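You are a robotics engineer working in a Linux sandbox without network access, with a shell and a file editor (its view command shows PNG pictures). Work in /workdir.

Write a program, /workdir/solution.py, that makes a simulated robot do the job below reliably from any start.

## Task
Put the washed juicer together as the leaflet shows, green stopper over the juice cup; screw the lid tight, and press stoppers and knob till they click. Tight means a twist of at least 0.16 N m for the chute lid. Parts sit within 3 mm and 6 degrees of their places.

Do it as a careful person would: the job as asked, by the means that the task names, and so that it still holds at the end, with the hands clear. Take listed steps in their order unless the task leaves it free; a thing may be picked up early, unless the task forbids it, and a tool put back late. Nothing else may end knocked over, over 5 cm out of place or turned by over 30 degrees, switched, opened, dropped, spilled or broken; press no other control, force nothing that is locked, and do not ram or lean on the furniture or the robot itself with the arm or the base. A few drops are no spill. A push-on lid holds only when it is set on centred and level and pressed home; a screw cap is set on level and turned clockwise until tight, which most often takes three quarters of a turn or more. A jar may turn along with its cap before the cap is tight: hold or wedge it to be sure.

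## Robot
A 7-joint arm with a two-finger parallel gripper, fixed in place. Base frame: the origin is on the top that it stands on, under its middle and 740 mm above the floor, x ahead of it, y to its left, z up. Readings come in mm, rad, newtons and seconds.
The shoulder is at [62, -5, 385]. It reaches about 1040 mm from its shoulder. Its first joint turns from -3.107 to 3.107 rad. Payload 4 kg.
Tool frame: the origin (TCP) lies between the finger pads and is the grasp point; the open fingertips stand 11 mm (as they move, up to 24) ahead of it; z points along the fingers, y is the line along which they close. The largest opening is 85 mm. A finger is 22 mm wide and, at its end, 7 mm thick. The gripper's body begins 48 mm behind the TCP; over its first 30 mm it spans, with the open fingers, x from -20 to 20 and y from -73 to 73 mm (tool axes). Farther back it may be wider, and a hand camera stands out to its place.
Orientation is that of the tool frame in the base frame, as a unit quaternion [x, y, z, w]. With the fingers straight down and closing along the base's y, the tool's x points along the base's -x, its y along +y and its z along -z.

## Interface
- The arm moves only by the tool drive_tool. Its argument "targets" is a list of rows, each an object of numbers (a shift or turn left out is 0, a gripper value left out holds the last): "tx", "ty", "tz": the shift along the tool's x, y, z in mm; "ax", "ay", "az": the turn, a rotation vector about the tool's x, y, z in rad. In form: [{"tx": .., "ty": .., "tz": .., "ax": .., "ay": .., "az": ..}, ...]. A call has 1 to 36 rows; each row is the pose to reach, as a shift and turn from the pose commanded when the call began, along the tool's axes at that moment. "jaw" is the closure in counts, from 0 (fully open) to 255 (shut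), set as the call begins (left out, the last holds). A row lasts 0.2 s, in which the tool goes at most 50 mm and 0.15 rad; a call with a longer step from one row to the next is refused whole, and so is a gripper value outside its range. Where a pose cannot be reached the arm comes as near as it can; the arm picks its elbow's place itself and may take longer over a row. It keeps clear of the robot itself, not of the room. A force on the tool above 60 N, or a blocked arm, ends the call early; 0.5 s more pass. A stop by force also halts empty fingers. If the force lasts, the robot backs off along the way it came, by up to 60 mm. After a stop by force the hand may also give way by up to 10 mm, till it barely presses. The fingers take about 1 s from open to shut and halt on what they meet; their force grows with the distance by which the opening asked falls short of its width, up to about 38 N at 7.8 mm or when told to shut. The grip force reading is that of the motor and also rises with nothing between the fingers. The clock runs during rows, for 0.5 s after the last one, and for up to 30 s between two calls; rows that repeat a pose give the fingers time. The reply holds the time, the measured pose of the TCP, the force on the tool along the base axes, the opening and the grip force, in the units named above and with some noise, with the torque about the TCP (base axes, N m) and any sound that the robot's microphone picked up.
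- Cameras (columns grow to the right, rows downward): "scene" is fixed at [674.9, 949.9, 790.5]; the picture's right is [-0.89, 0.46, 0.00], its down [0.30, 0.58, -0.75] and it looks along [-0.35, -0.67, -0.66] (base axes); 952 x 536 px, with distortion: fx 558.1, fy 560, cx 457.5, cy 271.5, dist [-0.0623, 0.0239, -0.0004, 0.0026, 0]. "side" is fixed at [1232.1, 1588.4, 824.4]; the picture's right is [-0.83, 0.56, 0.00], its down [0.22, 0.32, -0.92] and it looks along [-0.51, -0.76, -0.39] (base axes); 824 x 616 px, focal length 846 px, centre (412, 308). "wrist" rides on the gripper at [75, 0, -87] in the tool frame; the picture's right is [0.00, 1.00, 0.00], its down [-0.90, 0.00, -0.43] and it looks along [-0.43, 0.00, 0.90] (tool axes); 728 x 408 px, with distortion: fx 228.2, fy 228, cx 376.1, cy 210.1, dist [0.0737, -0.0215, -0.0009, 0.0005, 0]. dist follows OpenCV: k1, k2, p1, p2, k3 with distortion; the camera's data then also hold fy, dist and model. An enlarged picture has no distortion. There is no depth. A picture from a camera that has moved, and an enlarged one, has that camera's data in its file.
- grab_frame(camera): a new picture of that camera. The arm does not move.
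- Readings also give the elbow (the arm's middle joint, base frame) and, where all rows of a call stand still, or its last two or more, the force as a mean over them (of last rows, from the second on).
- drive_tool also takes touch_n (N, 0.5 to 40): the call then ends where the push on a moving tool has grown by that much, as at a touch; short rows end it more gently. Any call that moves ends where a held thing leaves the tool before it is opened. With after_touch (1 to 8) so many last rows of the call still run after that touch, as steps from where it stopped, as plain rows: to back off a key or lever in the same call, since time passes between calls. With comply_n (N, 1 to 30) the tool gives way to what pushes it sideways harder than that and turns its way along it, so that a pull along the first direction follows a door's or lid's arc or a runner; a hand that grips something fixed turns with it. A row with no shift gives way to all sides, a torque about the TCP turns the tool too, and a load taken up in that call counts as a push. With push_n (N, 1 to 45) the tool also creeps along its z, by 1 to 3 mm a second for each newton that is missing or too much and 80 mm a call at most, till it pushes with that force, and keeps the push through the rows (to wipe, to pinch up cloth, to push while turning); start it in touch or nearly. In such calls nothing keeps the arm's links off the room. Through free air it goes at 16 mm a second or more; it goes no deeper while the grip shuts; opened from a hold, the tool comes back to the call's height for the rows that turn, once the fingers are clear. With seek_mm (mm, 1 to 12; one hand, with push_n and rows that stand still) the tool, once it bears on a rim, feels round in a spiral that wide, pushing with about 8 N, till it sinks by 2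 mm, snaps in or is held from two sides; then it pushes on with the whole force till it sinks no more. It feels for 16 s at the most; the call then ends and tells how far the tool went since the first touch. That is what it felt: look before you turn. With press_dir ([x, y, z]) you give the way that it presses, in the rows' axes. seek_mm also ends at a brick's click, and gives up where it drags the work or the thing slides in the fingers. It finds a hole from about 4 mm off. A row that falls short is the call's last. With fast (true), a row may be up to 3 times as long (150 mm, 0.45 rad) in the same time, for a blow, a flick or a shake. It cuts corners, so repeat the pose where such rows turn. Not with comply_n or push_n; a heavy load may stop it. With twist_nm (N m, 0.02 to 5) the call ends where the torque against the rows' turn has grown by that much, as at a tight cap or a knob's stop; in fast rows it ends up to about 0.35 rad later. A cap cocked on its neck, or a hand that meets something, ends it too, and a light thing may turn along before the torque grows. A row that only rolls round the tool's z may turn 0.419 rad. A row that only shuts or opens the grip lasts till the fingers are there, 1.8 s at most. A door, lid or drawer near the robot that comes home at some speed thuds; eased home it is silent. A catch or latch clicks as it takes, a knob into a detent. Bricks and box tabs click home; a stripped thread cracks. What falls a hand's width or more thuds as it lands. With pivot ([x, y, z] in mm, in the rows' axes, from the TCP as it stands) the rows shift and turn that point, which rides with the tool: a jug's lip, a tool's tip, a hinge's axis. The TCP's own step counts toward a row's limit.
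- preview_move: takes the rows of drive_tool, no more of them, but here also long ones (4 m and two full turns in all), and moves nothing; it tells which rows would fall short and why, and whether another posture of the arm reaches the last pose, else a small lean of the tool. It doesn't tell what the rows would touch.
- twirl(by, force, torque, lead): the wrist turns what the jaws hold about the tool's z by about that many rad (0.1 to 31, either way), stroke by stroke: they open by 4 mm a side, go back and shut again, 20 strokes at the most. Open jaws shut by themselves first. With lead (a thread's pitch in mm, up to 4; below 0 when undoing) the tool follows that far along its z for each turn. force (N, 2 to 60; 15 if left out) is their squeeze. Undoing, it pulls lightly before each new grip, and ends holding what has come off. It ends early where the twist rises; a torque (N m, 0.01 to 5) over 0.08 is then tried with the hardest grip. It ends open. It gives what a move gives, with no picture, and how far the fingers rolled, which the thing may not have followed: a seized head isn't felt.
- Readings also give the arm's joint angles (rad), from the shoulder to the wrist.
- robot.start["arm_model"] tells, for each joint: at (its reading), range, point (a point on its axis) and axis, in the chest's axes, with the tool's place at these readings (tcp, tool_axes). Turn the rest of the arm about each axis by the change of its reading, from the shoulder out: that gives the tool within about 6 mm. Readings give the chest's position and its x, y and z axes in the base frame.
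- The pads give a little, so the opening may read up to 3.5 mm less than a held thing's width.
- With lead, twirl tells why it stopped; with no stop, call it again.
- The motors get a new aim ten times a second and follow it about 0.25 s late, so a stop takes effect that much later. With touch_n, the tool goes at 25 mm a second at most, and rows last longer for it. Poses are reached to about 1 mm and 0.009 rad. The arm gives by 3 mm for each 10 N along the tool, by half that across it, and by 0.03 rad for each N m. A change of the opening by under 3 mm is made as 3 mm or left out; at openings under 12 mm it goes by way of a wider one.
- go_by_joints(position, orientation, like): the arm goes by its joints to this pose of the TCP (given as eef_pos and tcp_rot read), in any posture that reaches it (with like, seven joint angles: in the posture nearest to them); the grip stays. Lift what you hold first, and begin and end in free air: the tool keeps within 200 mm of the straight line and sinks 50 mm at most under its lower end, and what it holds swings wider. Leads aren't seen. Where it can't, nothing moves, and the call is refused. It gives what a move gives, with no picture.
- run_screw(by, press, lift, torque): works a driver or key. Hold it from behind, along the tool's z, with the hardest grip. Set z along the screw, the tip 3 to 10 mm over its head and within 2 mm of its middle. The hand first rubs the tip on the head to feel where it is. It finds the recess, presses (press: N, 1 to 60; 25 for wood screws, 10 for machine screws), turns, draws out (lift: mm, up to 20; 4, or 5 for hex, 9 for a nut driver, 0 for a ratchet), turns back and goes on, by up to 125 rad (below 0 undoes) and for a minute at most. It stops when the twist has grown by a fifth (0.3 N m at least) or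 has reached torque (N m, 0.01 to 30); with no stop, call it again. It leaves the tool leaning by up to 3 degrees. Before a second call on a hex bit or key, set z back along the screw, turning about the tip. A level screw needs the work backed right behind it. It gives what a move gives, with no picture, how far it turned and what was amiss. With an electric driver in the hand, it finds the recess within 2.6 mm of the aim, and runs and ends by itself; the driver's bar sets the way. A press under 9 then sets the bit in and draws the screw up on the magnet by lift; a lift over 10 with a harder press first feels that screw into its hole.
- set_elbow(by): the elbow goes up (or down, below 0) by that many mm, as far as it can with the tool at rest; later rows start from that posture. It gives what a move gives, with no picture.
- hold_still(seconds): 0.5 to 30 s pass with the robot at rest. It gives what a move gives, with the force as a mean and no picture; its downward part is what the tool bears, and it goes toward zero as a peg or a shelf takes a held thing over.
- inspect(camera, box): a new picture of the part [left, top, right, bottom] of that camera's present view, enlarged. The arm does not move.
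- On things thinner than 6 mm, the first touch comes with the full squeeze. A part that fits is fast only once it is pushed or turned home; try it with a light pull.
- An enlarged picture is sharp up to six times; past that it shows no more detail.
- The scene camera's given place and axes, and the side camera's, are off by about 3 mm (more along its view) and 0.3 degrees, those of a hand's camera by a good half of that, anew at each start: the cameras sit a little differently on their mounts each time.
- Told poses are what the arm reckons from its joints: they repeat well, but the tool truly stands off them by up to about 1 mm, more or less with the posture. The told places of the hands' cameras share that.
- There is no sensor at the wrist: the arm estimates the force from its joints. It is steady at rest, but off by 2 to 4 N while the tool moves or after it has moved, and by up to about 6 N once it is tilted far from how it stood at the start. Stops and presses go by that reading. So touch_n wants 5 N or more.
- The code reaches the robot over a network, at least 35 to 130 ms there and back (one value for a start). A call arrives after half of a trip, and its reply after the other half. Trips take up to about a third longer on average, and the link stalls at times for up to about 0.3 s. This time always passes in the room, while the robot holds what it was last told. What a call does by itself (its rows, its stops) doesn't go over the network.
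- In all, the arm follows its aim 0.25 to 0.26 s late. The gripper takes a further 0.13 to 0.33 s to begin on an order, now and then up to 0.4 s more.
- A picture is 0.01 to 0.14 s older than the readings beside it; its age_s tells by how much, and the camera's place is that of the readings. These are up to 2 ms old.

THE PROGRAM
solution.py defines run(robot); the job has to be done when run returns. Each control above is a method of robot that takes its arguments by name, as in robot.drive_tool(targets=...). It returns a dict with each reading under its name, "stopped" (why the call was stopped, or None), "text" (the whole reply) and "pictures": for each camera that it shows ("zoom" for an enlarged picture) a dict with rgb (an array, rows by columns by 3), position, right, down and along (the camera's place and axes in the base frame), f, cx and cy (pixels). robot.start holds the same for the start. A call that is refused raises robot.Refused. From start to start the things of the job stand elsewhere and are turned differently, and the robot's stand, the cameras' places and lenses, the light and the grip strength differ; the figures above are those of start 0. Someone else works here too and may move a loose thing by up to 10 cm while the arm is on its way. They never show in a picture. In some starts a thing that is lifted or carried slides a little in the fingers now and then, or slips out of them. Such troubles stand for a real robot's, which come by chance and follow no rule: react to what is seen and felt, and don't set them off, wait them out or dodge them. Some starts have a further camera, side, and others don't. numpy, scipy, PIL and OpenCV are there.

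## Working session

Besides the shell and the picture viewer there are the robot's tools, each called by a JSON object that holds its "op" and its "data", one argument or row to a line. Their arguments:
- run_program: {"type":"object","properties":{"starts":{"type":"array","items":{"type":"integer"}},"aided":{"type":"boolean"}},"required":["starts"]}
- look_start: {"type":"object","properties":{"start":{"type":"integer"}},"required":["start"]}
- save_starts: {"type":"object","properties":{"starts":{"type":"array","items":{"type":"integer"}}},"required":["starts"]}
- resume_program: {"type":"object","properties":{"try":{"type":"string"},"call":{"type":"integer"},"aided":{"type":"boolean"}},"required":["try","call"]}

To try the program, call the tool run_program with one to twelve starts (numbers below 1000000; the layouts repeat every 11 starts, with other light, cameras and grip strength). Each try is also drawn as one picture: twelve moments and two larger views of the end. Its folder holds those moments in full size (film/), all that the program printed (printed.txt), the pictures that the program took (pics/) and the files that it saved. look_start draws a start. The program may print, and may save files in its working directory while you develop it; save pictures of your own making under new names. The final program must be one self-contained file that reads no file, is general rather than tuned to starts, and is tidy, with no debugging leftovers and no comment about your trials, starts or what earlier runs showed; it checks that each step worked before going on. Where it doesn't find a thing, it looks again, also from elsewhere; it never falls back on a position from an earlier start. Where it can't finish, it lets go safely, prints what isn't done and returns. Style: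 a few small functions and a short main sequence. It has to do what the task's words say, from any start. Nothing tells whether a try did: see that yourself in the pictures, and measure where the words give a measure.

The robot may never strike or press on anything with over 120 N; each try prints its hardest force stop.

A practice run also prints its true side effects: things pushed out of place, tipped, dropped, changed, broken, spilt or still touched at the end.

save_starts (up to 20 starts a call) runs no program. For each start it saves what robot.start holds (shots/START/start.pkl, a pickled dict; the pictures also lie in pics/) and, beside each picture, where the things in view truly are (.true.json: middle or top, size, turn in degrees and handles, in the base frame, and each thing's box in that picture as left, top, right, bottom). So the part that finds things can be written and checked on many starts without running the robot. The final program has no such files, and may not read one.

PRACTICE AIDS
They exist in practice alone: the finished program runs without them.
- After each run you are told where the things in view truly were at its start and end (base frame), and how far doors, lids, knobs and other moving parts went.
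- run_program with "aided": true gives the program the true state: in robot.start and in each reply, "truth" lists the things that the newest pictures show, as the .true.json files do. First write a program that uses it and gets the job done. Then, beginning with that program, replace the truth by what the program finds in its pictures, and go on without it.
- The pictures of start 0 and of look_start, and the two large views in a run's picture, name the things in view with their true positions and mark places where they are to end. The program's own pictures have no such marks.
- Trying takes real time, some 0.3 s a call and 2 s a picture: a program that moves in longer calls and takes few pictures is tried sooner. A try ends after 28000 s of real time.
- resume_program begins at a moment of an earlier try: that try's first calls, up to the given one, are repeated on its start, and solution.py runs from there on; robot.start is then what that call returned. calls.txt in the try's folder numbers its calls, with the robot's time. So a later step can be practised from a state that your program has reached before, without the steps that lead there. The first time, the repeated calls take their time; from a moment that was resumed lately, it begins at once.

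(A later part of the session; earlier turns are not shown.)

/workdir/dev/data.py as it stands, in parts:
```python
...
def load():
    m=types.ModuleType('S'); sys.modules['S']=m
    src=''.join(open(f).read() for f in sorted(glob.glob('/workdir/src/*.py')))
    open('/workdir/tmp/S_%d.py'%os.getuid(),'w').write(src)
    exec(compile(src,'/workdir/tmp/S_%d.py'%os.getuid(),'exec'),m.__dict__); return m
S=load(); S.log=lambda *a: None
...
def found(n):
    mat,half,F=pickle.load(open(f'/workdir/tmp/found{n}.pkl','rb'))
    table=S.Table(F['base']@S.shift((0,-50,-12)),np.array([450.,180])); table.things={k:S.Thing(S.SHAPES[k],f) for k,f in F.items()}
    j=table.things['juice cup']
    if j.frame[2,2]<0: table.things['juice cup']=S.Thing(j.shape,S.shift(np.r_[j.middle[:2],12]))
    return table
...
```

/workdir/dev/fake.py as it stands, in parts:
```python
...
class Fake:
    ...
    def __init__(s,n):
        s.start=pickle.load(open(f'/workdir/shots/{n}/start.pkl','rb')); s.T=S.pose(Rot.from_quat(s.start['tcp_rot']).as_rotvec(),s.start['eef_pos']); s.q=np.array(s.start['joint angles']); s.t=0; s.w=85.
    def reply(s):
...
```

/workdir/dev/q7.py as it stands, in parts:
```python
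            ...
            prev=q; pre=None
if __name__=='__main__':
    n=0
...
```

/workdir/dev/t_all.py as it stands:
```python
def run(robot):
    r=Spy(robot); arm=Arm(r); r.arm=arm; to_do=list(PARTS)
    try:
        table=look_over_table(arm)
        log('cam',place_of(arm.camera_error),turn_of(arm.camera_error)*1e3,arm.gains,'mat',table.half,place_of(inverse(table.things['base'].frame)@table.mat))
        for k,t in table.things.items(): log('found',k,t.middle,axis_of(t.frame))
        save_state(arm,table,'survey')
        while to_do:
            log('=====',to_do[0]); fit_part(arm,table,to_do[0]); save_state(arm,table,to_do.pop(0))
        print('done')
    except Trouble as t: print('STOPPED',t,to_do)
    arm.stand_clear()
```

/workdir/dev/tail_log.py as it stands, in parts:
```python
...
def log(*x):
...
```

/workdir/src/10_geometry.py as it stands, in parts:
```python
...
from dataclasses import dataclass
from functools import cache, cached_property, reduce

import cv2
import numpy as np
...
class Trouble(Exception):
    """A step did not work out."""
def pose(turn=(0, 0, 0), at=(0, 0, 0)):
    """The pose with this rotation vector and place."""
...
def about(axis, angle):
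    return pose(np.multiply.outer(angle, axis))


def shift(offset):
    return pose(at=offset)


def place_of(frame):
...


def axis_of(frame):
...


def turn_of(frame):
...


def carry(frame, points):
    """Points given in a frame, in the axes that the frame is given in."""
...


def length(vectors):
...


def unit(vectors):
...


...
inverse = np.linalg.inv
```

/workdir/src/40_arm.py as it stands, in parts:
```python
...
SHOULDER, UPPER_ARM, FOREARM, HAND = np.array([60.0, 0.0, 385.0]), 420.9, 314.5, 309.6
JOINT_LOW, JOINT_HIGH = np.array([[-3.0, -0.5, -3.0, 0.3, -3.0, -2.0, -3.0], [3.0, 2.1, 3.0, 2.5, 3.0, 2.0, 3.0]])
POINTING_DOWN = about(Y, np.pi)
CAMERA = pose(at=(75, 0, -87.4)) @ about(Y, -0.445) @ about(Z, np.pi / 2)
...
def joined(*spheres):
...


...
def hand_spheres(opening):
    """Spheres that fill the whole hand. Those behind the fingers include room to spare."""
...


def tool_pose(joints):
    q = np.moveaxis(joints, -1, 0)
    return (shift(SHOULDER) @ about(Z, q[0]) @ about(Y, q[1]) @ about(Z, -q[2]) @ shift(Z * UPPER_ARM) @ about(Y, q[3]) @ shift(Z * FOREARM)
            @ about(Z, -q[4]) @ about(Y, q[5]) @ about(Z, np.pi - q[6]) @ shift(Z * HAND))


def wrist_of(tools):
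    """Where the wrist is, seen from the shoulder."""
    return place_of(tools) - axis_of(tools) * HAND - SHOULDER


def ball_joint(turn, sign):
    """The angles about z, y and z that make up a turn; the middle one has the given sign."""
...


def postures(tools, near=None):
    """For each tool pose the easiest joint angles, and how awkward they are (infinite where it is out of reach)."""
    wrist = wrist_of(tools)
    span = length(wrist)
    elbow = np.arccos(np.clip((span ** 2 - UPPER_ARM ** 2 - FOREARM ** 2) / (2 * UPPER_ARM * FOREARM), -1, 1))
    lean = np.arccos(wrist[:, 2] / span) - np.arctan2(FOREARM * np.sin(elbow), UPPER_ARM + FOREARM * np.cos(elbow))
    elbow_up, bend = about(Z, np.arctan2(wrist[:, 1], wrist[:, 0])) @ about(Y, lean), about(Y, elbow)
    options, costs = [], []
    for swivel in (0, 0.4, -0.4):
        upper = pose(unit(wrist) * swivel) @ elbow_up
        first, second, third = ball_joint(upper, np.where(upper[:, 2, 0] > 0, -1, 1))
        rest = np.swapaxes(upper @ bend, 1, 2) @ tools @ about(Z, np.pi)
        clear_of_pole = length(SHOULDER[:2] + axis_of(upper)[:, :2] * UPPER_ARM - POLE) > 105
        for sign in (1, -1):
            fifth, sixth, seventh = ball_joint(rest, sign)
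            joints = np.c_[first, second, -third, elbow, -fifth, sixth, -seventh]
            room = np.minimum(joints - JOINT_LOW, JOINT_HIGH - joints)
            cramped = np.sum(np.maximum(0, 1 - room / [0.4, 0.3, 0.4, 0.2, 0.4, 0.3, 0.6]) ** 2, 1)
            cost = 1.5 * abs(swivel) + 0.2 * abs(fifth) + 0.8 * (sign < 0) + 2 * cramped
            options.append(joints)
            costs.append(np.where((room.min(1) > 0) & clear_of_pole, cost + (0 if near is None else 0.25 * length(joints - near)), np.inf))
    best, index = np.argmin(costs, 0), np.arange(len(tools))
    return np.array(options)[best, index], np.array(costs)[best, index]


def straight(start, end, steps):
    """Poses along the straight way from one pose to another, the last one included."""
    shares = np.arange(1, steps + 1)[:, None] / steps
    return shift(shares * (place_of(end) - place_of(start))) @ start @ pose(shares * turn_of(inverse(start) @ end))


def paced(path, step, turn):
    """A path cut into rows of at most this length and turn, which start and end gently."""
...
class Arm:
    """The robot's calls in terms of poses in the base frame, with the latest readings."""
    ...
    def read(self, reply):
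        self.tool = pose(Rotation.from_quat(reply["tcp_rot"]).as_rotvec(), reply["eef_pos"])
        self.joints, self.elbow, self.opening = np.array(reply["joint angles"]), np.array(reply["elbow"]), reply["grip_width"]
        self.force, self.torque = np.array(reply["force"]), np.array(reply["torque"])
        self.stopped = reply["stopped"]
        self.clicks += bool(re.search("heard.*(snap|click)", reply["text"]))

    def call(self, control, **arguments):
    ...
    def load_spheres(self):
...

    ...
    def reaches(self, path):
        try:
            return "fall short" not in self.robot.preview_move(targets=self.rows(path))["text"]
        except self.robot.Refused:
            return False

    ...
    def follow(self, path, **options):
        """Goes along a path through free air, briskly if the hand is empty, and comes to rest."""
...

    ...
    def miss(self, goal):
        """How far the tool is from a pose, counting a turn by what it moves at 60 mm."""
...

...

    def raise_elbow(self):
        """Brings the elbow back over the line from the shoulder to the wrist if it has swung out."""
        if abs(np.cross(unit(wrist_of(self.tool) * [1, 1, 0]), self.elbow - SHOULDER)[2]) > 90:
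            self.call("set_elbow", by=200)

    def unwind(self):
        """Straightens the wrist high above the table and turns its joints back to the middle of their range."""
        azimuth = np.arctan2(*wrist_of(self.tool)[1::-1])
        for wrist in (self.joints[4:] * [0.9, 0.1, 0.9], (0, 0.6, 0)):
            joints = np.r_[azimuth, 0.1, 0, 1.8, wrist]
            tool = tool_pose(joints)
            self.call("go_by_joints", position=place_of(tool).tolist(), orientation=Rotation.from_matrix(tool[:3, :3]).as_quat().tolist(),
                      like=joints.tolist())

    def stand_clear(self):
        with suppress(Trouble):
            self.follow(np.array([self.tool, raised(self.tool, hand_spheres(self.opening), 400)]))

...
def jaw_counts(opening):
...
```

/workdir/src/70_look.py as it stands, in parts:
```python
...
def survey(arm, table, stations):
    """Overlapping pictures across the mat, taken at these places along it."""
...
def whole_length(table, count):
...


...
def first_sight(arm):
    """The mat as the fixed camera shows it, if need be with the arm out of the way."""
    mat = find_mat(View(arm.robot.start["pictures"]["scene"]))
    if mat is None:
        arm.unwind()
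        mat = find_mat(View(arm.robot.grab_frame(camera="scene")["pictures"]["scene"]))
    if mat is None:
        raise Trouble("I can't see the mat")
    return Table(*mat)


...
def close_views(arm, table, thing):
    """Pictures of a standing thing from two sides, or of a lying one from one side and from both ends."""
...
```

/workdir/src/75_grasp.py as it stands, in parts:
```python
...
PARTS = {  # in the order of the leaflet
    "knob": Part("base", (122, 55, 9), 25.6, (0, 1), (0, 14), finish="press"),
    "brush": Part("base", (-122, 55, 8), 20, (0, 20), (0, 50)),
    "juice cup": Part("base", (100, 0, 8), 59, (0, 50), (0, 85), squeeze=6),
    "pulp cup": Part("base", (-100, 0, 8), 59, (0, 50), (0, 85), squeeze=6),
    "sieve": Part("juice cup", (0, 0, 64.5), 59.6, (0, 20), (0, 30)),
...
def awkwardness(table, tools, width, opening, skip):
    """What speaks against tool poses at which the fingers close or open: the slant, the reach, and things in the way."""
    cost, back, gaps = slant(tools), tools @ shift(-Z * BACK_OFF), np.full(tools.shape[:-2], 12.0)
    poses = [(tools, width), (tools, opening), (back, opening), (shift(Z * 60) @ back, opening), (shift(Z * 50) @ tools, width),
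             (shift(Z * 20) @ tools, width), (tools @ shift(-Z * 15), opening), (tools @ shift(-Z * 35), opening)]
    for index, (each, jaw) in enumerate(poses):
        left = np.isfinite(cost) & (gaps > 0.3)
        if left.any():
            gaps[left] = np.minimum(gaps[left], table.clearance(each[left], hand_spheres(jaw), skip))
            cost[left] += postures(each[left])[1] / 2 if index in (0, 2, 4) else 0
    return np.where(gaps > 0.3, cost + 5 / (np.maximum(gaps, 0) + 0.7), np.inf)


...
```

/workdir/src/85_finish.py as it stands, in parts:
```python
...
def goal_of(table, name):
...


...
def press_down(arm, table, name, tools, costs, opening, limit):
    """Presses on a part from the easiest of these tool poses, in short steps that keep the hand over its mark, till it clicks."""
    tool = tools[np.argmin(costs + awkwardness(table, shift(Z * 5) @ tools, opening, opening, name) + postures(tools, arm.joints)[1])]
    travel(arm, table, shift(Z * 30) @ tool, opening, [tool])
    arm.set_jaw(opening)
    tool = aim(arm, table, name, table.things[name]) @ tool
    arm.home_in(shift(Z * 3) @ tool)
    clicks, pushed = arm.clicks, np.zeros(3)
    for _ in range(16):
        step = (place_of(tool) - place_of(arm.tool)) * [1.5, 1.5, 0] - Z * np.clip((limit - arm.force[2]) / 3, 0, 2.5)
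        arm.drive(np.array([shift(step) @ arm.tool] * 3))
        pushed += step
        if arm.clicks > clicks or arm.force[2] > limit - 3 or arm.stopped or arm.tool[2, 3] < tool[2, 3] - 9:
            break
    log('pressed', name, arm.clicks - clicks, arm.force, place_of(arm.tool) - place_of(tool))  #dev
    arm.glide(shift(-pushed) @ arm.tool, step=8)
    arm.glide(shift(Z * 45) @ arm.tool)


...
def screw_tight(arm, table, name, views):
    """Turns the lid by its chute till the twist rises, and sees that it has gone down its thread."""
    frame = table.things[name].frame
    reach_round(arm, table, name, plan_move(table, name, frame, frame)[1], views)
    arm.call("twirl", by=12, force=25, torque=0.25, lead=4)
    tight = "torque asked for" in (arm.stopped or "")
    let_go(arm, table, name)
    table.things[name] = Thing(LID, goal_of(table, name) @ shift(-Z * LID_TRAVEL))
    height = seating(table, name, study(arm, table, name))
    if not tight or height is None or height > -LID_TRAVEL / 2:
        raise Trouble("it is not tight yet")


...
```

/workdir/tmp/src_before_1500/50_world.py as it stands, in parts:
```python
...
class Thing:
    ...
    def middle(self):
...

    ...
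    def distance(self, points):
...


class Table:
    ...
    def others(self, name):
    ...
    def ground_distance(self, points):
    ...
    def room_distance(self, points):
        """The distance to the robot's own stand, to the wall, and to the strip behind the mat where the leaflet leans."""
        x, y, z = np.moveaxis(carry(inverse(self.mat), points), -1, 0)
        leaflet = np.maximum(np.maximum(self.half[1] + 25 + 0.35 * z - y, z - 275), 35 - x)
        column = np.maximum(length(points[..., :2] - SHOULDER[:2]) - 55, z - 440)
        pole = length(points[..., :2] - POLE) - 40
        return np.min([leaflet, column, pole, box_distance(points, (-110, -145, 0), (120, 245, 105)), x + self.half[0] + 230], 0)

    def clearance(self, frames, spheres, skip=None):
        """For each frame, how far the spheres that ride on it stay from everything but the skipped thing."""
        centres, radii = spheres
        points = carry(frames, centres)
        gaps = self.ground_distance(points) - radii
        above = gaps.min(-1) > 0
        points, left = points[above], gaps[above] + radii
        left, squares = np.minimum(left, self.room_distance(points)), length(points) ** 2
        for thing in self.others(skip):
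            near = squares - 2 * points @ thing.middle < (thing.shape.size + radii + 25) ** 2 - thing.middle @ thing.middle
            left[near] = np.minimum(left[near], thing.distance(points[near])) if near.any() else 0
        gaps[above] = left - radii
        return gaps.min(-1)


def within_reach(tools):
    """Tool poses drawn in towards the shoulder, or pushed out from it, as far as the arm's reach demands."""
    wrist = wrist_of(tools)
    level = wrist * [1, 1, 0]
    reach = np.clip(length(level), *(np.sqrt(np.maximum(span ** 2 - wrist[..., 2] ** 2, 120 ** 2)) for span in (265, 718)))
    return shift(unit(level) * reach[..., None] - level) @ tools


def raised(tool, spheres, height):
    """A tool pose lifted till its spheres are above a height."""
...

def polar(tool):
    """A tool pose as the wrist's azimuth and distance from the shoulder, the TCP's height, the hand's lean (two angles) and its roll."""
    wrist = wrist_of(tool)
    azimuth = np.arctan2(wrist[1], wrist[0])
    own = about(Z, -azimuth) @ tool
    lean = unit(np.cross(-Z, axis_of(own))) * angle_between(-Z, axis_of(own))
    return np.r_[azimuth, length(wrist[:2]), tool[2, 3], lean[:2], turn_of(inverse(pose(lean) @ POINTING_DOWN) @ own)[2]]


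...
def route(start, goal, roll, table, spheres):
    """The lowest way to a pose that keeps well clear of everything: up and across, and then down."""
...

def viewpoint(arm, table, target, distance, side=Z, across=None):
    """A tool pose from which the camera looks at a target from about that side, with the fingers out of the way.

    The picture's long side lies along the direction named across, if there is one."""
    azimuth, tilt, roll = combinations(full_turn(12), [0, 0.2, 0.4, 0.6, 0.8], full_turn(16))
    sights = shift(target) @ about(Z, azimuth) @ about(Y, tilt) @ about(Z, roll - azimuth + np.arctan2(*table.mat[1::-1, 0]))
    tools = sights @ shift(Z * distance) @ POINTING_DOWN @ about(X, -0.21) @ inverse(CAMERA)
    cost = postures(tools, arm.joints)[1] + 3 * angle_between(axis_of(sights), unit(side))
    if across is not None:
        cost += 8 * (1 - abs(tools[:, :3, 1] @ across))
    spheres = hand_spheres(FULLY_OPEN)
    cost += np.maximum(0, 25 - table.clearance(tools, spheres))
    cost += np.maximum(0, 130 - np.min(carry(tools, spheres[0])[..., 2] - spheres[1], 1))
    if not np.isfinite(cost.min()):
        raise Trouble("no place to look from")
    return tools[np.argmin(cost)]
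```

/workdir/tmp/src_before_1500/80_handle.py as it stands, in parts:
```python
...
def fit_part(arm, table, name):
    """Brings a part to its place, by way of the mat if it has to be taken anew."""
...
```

```bash
cd /workdir; export OMP_NUM_THREADS=1 OPENBLAS_NUM_THREADS=1
python3 - <<'E'
import re
def sub(f,a,b,n=1):
    s=open(f).read(); assert a in s,(f,a); open(f,'w').write(s.replace(a,b,n))
def cut(f,a,b,new):
    s=open(f).read(); i=s.index(a); j=s.index(b,i) if b else len(s); open(f,'w').write(s[:i]+new+s[j:])
sub('src/10_geometry.py','''    return pose(np.multiply.outer(angle, axis))
''','''    x, y, z = axis
    cross, angle = np.array([[0, -z, y, 0], [z, 0, -x, 0], [-y, x, 0, 0], [0, 0, 0, 0]]), np.asarray(angle)[..., None, None]
    return np.eye(4) + np.sin(angle) * cross + (1 - np.cos(angle)) * (cross @ cross)
''')
sub('src/10_geometry.py','''    return pose(at=offset)
''','''    result = np.tile(np.eye(4), np.shape(offset)[:-1] + (1, 1))
    result[..., :3, 3] = offset
    return result
''')
sub('src/10_geometry.py','cached_property, reduce\n','cached_property, reduce\nfrom itertools import accumulate\n')
A='src/40_arm.py'
sub(A,'POINTING_DOWN =','JOINT_AXES, JOINT_OFFSETS = np.array([Z, Y, -Z, Y, -Z, Y, -Z]), shift([SHOULDER, 0 * Z, 0 * Z, Z * UPPER_ARM, Z * FOREARM, 0 * Z, 0 * Z])\nFLANGE = pose(Z * np.pi, Z * HAND)\nPOINTING_DOWN =')
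cut(A,'def tool_pose','def wrist_of','''def joint_frames(joints):
    links = (offset @ about(axis, angle) for offset, axis, angle in zip(JOINT_OFFSETS, JOINT_AXES, np.moveaxis(joints, -1, 0)))
    return np.array(list(accumulate(links, np.matmul)))


def tool_pose(joints):
    return joint_frames(joints)[-1] @ FLANGE


def followed(joints, path):
    """The joint angles along a path of tool poses. The arm takes each step with the least motion of its joints."""
    result = []
    for goal in np.repeat(path, 2, 0):
        frames = joint_frames(joints)
        tool, axes = frames[-1] @ FLANGE, np.einsum("nij,nj->ni", frames[:, :3, :3], JOINT_AXES)
        rates = np.c_[np.cross(axes, place_of(tool) - place_of(frames)) / 1000, axes]
        wanted = np.r_[(place_of(goal) - place_of(tool)) / 1000, turn_of(goal @ inverse(tool))]
        joints = joints + rates @ np.linalg.solve(rates.T @ rates + 1e-4 * np.eye(6), wanted)
        result.append(joints)
    return np.array(result[1::2])


''')
cut(A,'def postures','def straight','''def postures(tools):
    """Six sets of joint angles for each tool pose: the elbow up or a little to either side, the wrist bent either way."""
    wrist = wrist_of(tools)
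    span = length(wrist)
    elbow = np.arccos(np.clip((span ** 2 - UPPER_ARM ** 2 - FOREARM ** 2) / (2 * UPPER_ARM * FOREARM), -1, 1))
    lean = np.arccos(wrist[:, 2] / span) - np.arctan2(FOREARM * np.sin(elbow), UPPER_ARM + FOREARM * np.cos(elbow))
    elbow_up, bend = about(Z, np.arctan2(wrist[:, 1], wrist[:, 0])) @ about(Y, lean), about(Y, elbow)
    options = []
    for swivel in (0, 0.4, -0.4):
        upper = pose(unit(wrist) * swivel) @ elbow_up
        first, second, third = ball_joint(upper, np.where(upper[:, 2, 0] > 0, -1, 1))
        rest = np.swapaxes(upper @ bend, 1, 2) @ tools @ about(Z, np.pi)
        for sign in (1, -1):
            fifth, sixth, seventh = ball_joint(rest, sign)
            options.append(np.c_[first, second, -third, elbow, -fifth, sixth, -seventh])
    return np.array(options)


''')
cut(A,'    def raise_elbow','    def stand_clear','''    def raise_elbow(self):
        """Brings the elbow back over the line from the shoulder to the wrist if it has swung out."""
        if abs(np.cross(unit(wrist_of(self.tool) * [1, 1, 0]), self.elbow - SHOULDER)[2]) > 110:
            self.call("set_elbow", by=200)

    def go_by_joints(self, line):
        """Goes along a straight line of joint angles, in hops short enough to keep to it."""
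        hops = int(np.max(abs(line[-1] - line[0]))) + 1
        for joints in np.linspace(line[0], line[-1], hops + 1)[1:]:
            tool = tool_pose(joints)
            self.call("go_by_joints", position=place_of(tool).tolist(), orientation=Rotation.from_matrix(tool[:3, :3]).as_quat().tolist(),
                      like=joints.tolist())
            if self.stopped:
                raise Trouble(self.stopped)

''')
W='src/50_world.py'
sub(W,'x + self.half[0] + 230','x + self.half[0] + 170')
cut(W,'    def clearance','def within_reach','''    def gap(self, points, radii, skip=None):
        """For each group of spheres, how far it stays from everything but the skipped thing."""
        gaps = self.ground_distance(points) - radii
        above = gaps.min(-1) > 0
        points, left = points[above], gaps[above] + radii
        left, squares = np.minimum(left, self.room_distance(points)), length(points) ** 2
        for thing in self.others(skip):
            near = squares - 2 * points @ thing.middle < (thing.shape.size + radii + 25) ** 2 - thing.middle @ thing.middle
            left[near] = np.minimum(left[near], thing.distance(points[near])) if near.any() else 0
        gaps[above] = left - radii
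        return gaps.min(-1)

    def clearance(self, frames, spheres, skip=None):
        """The gap for spheres that ride on each of these frames."""
        return self.gap(carry(frames, spheres[0]), spheres[1], skip)

    def strain(self, joints):
        """What speaks against postures: joints near their ends, a twisted wrist, an elbow swung out, links near things."""
        room = np.minimum(joints - JOINT_LOW, JOINT_HIGH - joints)
        cost, possible = np.full(joints.shape[:-1], np.inf), room.min(-1) > 0
        joints, room = joints[possible], room[possible]
        elbow, wrist = place_of(joint_frames(joints)[3:5])
        links = [elbow + (end - elbow) * share for end, shares in ((SHOULDER, (0, 0.2, 0.4)), (wrist, (0.25, 0.5, 0.75))) for share in shares]
        cramped = np.sum(np.maximum(0, 1 - room / [0.4, 0.3, 0.4, 0.2, 0.4, 0.3, 0.8]) ** 2, 1)
        swung = abs(np.cross(unit((wrist - SHOULDER) * [1, 1, 0]), elbow - SHOULDER)[:, 2])
        cost[possible] = np.where(self.gap(np.stack(links, 1), 65) > 0, 2 * cramped + swung / 200 + 0.2 * abs(joints[:, 4]), np.inf)
        return cost

    def effort(self, tools, near=None):
        """The postures for tool poses, and what speaks against each, counting the way from the joint angles near."""
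        options = postures(tools)
        return options, self.strain(options) + 0.8 * (options[..., 5] < 0) + (0 if near is None else 0.3 * length(options - near))


''')
cut(W,'def polar','def viewpoint','''def route(arm, table, goal, posture, spheres):
    """The lowest way to a pose and posture that keeps well clear of everything: straight up, across by the joints, straight down.

    Returns how much room it has to spare, its tool poses, and the joint angles of its stretch across."""
    best = -np.inf, None, None
    for height in range(140, 420, 40):
        up, down = (straight(tool, raised(tool, spheres, height), 6) for tool in (arm.tool, goal))
        across = np.linspace(followed(arm.joints, up)[-1], followed(posture, down)[-1], 17)
        path = np.concatenate([arm.tool[None], up, tool_pose(across[1:-1]), down[::-1], goal[None]])
        gaps = table.clearance(path, spheres)
        wanted = [min(gaps[end], 20) - 2 + 0.03 * length(place_of(path) - place_of(path[end])) ** 1.3 for end in (0, -1)]
        spare = np.min(gaps - np.minimum(np.min(wanted, 0), 20) * np.r_[np.full(7, 0.3), np.ones(16), np.full(6, 0.3)])
        spare -= 10 * np.isinf(table.strain(across[4:]).max())
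        best = (spare, path, across) if spare > best[0] + 1 else best
        if spare >= 0:
            break
    return best


def best_route(arm, table, goal, spheres, onward):
    """The route to the easiest posture from which the arm can go on along a path."""
    options, costs = (each[:, 0] for each in table.effort(goal[None], arm.joints))
    best = -np.inf, None, None
    for index in np.argsort(costs)[:np.isfinite(costs).sum()]:
        if best[0] < -3 and np.isfinite(table.strain(followed(options[index], onward)).max()):
            best = max(best, route(arm, table, goal, options[index], spheres), key=lambda found: found[0])
    log('route', round(best[0], 1)) if best[0] < -3 else 0  #dev
    if best[0] < -25:
        raise Trouble("the arm has no free way there")
    return best[1:]


def travel(arm, table, goal, opening=None, onward=()):
    """Takes the hand, with what it holds, to a pose over the things in its way. From there it can go on to the onward poses."""
    spheres = joined(hand_spheres(max(arm.opening, opening or 0)), arm.load_spheres())
    onward, jaw = paced(np.array([goal, goal, *onward]), 35, 0.12), {} if opening is None else {"jaw": jaw_counts(opening)}
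    arm.raise_elbow()
    path, across = best_route(arm, table, goal, spheres, onward)
    whole = np.concatenate([path, onward[2::3], onward[-1:]])
    if table.strain(followed(arm.joints, paced(whole, 35, 0.12)))[2:].max(initial=0) < 3.2 and arm.reaches(whole[1:][-36:]):
        arm.follow(path, **jaw)
    else:
        arm.follow(path[:7], **jaw)
        arm.go_by_joints(across)
        arm.follow(np.concatenate([arm.tool[None], path[-7:]]))
    if arm.miss(goal) > 5:
        arm.follow(np.array([arm.tool, goal]))
    if arm.miss(goal) > 8:
        raise Trouble("the arm does not get there")


''')
sub(W,'postures(tools, arm.joints)[1] +','table.effort(tools, arm.joints)[1].min(0) +')
sub('src/75_grasp.py','postures(each[left])[1] / 2','table.effort(each[left])[1].min(0) / 2')
sub('src/85_finish.py','postures(tools, arm.joints)[1])]','table.effort(tools, arm.joints)[1].min(0))]')
sub('src/70_look.py','arm.unwind()','arm.stand_clear()')
E
cat > dev/kin.py <<'E'
# kinematic stand-in: whole job without vision
from data import *
import time
from multiprocessing import Pool
from scipy.spatial.transform import Rotation as R
LOW,HIGH=np.array([[-3.1,-2.2,-3.1,-2.55,-3.1,-2.07,-3.1],[3.1,2.2,3.1,2.55,3.1,2.07,3.1]])
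class Fake:
    class Refused(Exception): pass
    def __init__(s,n):
        st=pickle.load(open(f'/workdir/shots/{n}/start.pkl','rb')); s.q=np.array(st['joint angles']); s.T=S.tool_pose(s.q); s.w=85.; s.t=0; s.notes=[]; s.start=s.reply(); s.byj=0; s.elb=0; s.arm=None; s.table=None; s.watch=None
    def reply(s,text='',stopped=None):
        return {'tcp_rot':R.from_matrix(s.T[:3,:3]).as_quat(),'eef_pos':s.T[:3,3],'joint angles':s.q,'elbow':S.joint_frames(s.q)[3][:3,3],'grip_width':s.w,'force':[0,0,0],'torque':[0,0,0],'text':text,'stopped':stopped}
    def path(s,targets):
        P=s.T@S.pose([[r['ax'],r['ay'],r['az']] for r in targets],[[r['tx'],r['ty'],r['tz']] for r in targets]); D=S.paced(np.concatenate([s.T[None],P]),20,.07)
        return D,S.followed(s.q,D)
    def preview_move(s,targets):
        D,Q=s.path(targets); return {'text':'ok' if ((Q>LOW)&(Q<HIGH)).all() else 'fall short'}
    def check(s,Q,free):
        if not ((Q>LOW)&(Q<HIGH)).all(): s.notes.append(f'LIMIT {s.watch} {Q[-1]}')
        F=S.joint_frames(Q); el=F[3][:,2,3].min()
        if el<470: s.notes.append(f'ELBOW {s.watch} {el:.0f}')
        if free:
            g=s.table.clearance(F[-1]@S.FLANGE,S.joined(S.hand_spheres(s.w),s.arm.load_spheres()))
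            if g.min()<min(g[0],g[-1],4)-2: s.notes.append(f'GAP {s.watch} {g[0]:.0f} {g.min():.0f} {g[-1]:.0f}')
    def drive_tool(s,targets,jaw=None,**k):
        D,Q=s.path(targets); s.check(Q,'fast' in k); s.q=Q[-1]; s.T=D[-1]; s.t+=.2*len(targets)+.65
        if S.length(S.place_of(S.tool_pose(s.q))-S.place_of(s.T))>3: s.notes.append(f'UNREACHED {s.watch} {s.q}')
        if jaw is not None: s.w=85*(1-jaw/255)
        return s.reply()
    def go_by_joints(s,position,orientation,like):
        s.check(np.linspace(s.q,like,10),True); s.t+=1+np.abs(like-s.q).max()/.35; s.q=np.array(like); s.T=S.tool_pose(s.q); s.byj+=1; return s.reply()
    def set_elbow(s,by):
        s.elb+=1; s.t+=2
        for i in range(150):
            F=S.joint_frames(s.q); ax=np.einsum('nij,nj->ni',F[:,:3,:3],S.JOINT_AXES); J=np.c_[np.cross(ax,s.T[:3,3]-S.place_of(F))/1000,ax]; nv=np.linalg.svd(J.T)[2][-1]
            h=lambda q:S.joint_frames(q)[3][2,3]; q=max((S.followed(s.q+d*nv,s.T[None])[0] for d in(.04,-.04)),key=h)
            if h(q)<h(s.q)+.05 or not((q>LOW)&(q<HIGH)).all(): break
            s.q=q
        return s.reply()
    def twirl(s,**k): return s.reply(stopped='torque asked for')
def one(n):
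    cv2.setNumThreads(1); t0=time.process_time()
    table=found(n); r=Fake(n); arm=S.Arm(r); r.arm=arm; r.table=table; arm.picture=lambda *a,**k:None
    for k,t in table.things.items():
        if 'stopper' in k and abs(t.frame[2,2])<.4:
            a=S.unit(S.axis_of(t.frame)*[1,1,0]); table.things[k]=S.Thing(t.shape,S.pose(np.cross(S.Z,a)*np.pi/2,np.r_[t.middle[:2],21])@S.shift(-t.shape.middle))
    L=[]; S.log=lambda *a: L.append(f'{r.watch}:'+' '.join(str(x) for x in a)) if a[0]=='route' or a[0]=='plan' and (a[2][0][0]>18) else 0
    S.print=lambda *a: L.append('!!'+str(a[0]))
    S.study=lambda arm,table,name: S.close_views(arm,table,table.things[name])
    def seating(table,name,views):
        g=S.goal_of(table,name); return -3.8 if S.length(S.place_of(g)-S.place_of(table.things[name].frame))<5 else None
    S.seating=seating; S.check_surroundings=lambda *a:0; S.last_look=lambda arm,table,name,v: table.things[name]; S.refine=lambda t,*a,**k:t; S.has_slid=lambda *a:False; S.check_load=lambda *a:0; S.keep=lambda *a,**k:0; S.dump=lambda v:0
    sj=arm.set_jaw
    def set_jaw(w):
        sj(w); p=S.PARTS.get(r.watch)
        if p and w==p.width-p.squeeze: arm.opening=r.w=p.width
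    arm.set_jaw=set_jaw
    def pd(arm,table,name,*a,pd=pd0): pd(arm,table,name,*a); arm.clicks=1
    S.press_down=pd
    try:
        things=table.things; table.things={}; S.survey(arm,table,S.whole_length(table,10)); table.things=things
        for k in S.PARTS: S.fit_part(arm,table,k)
    except S.Trouble as t: L.append(f'STOP {t}')
    return f'== {n} t {r.t:.0f} byj {r.byj} elbow {r.elb} cpu {time.process_time()-t0:.0f}\n  '+'\n  '.join(x[:150] for x in (L+r.notes)[:14])
pd0=S.press_down
if __name__=='__main__':
    with Pool(2) as p:
        for o in p.imap(one,[int(a) for a in sys.argv[1:]]): print(o,flush=True)
E
cd dev; timeout 560 python3 kin.py 0 1
```

```text
== 0 t 214 byj 0 elbow 1 cpu 114
  knob:plan knob [(inf, True), (37.4, False), (20.9, False)]
  knob:plan knob [(inf, True), (38.0, False), (21.3, False)]
  knob:plan knob [(inf, True), (38.0, False), (21.3, False)]
  knob:plan knob [(inf, True), (38.0, False), (21.3, False)]
  knob:plan knob [(inf, True), (38.0, False), (21.3, False)]
  knob:plan knob [(inf, True), (38.0, False), (21.3, False)]
  knob:plan knob [(inf, True), (38.0, False), (21.3, False)]
  knob:plan knob [(inf, True), (38.0, False), (21.3, False)]
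  knob:plan knob [(inf, True), (38.0, False), (21.3, False)]
  STOP the knob does not go into its place
== 1 t 533 byj 0 elbow 7 cpu 97
  pulp cup:plan pulp cup [(inf, True), (12.0, False), (10.3, False)]
  pulp cup:route -4.4
  ELBOW sieve 456
  ELBOW sieve 456
  ELBOW sieve 462
  ELBOW hopper 457
  ELBOW hopper 457
  ELBOW hopper 463
```

```bash
cd /workdir; wc -l src/*.py; ls dev
```

```text
   87 src/10_geometry.py
  189 src/20_shapes.py
  140 src/30_vision.py
  224 src/40_arm.py
  172 src/50_world.py
  159 src/60_fit.py
  160 src/70_look.py
  136 src/75_grasp.py
  164 src/80_handle.py
   98 src/85_finish.py
   51 src/90_main.py
 1580 total
build.sh
cal0.npy
data.py
fake.py
kin.py
lg.sh
lib0.py
loads.py
meas.py
mont.py
p1.py
p2.py
p3.py
p4.py
p5.py
p6.py
p7.py
p8.py
pick.py
prof.py
prof1.py
prof2.py
q1.py
q2.py
q3.py
q4.py
q5.py
q6.py
q7.py
t_all.py
t_cached.py
t_prev.py
t_study.py
t_survey.py
t_x.py
tail_log.py
```

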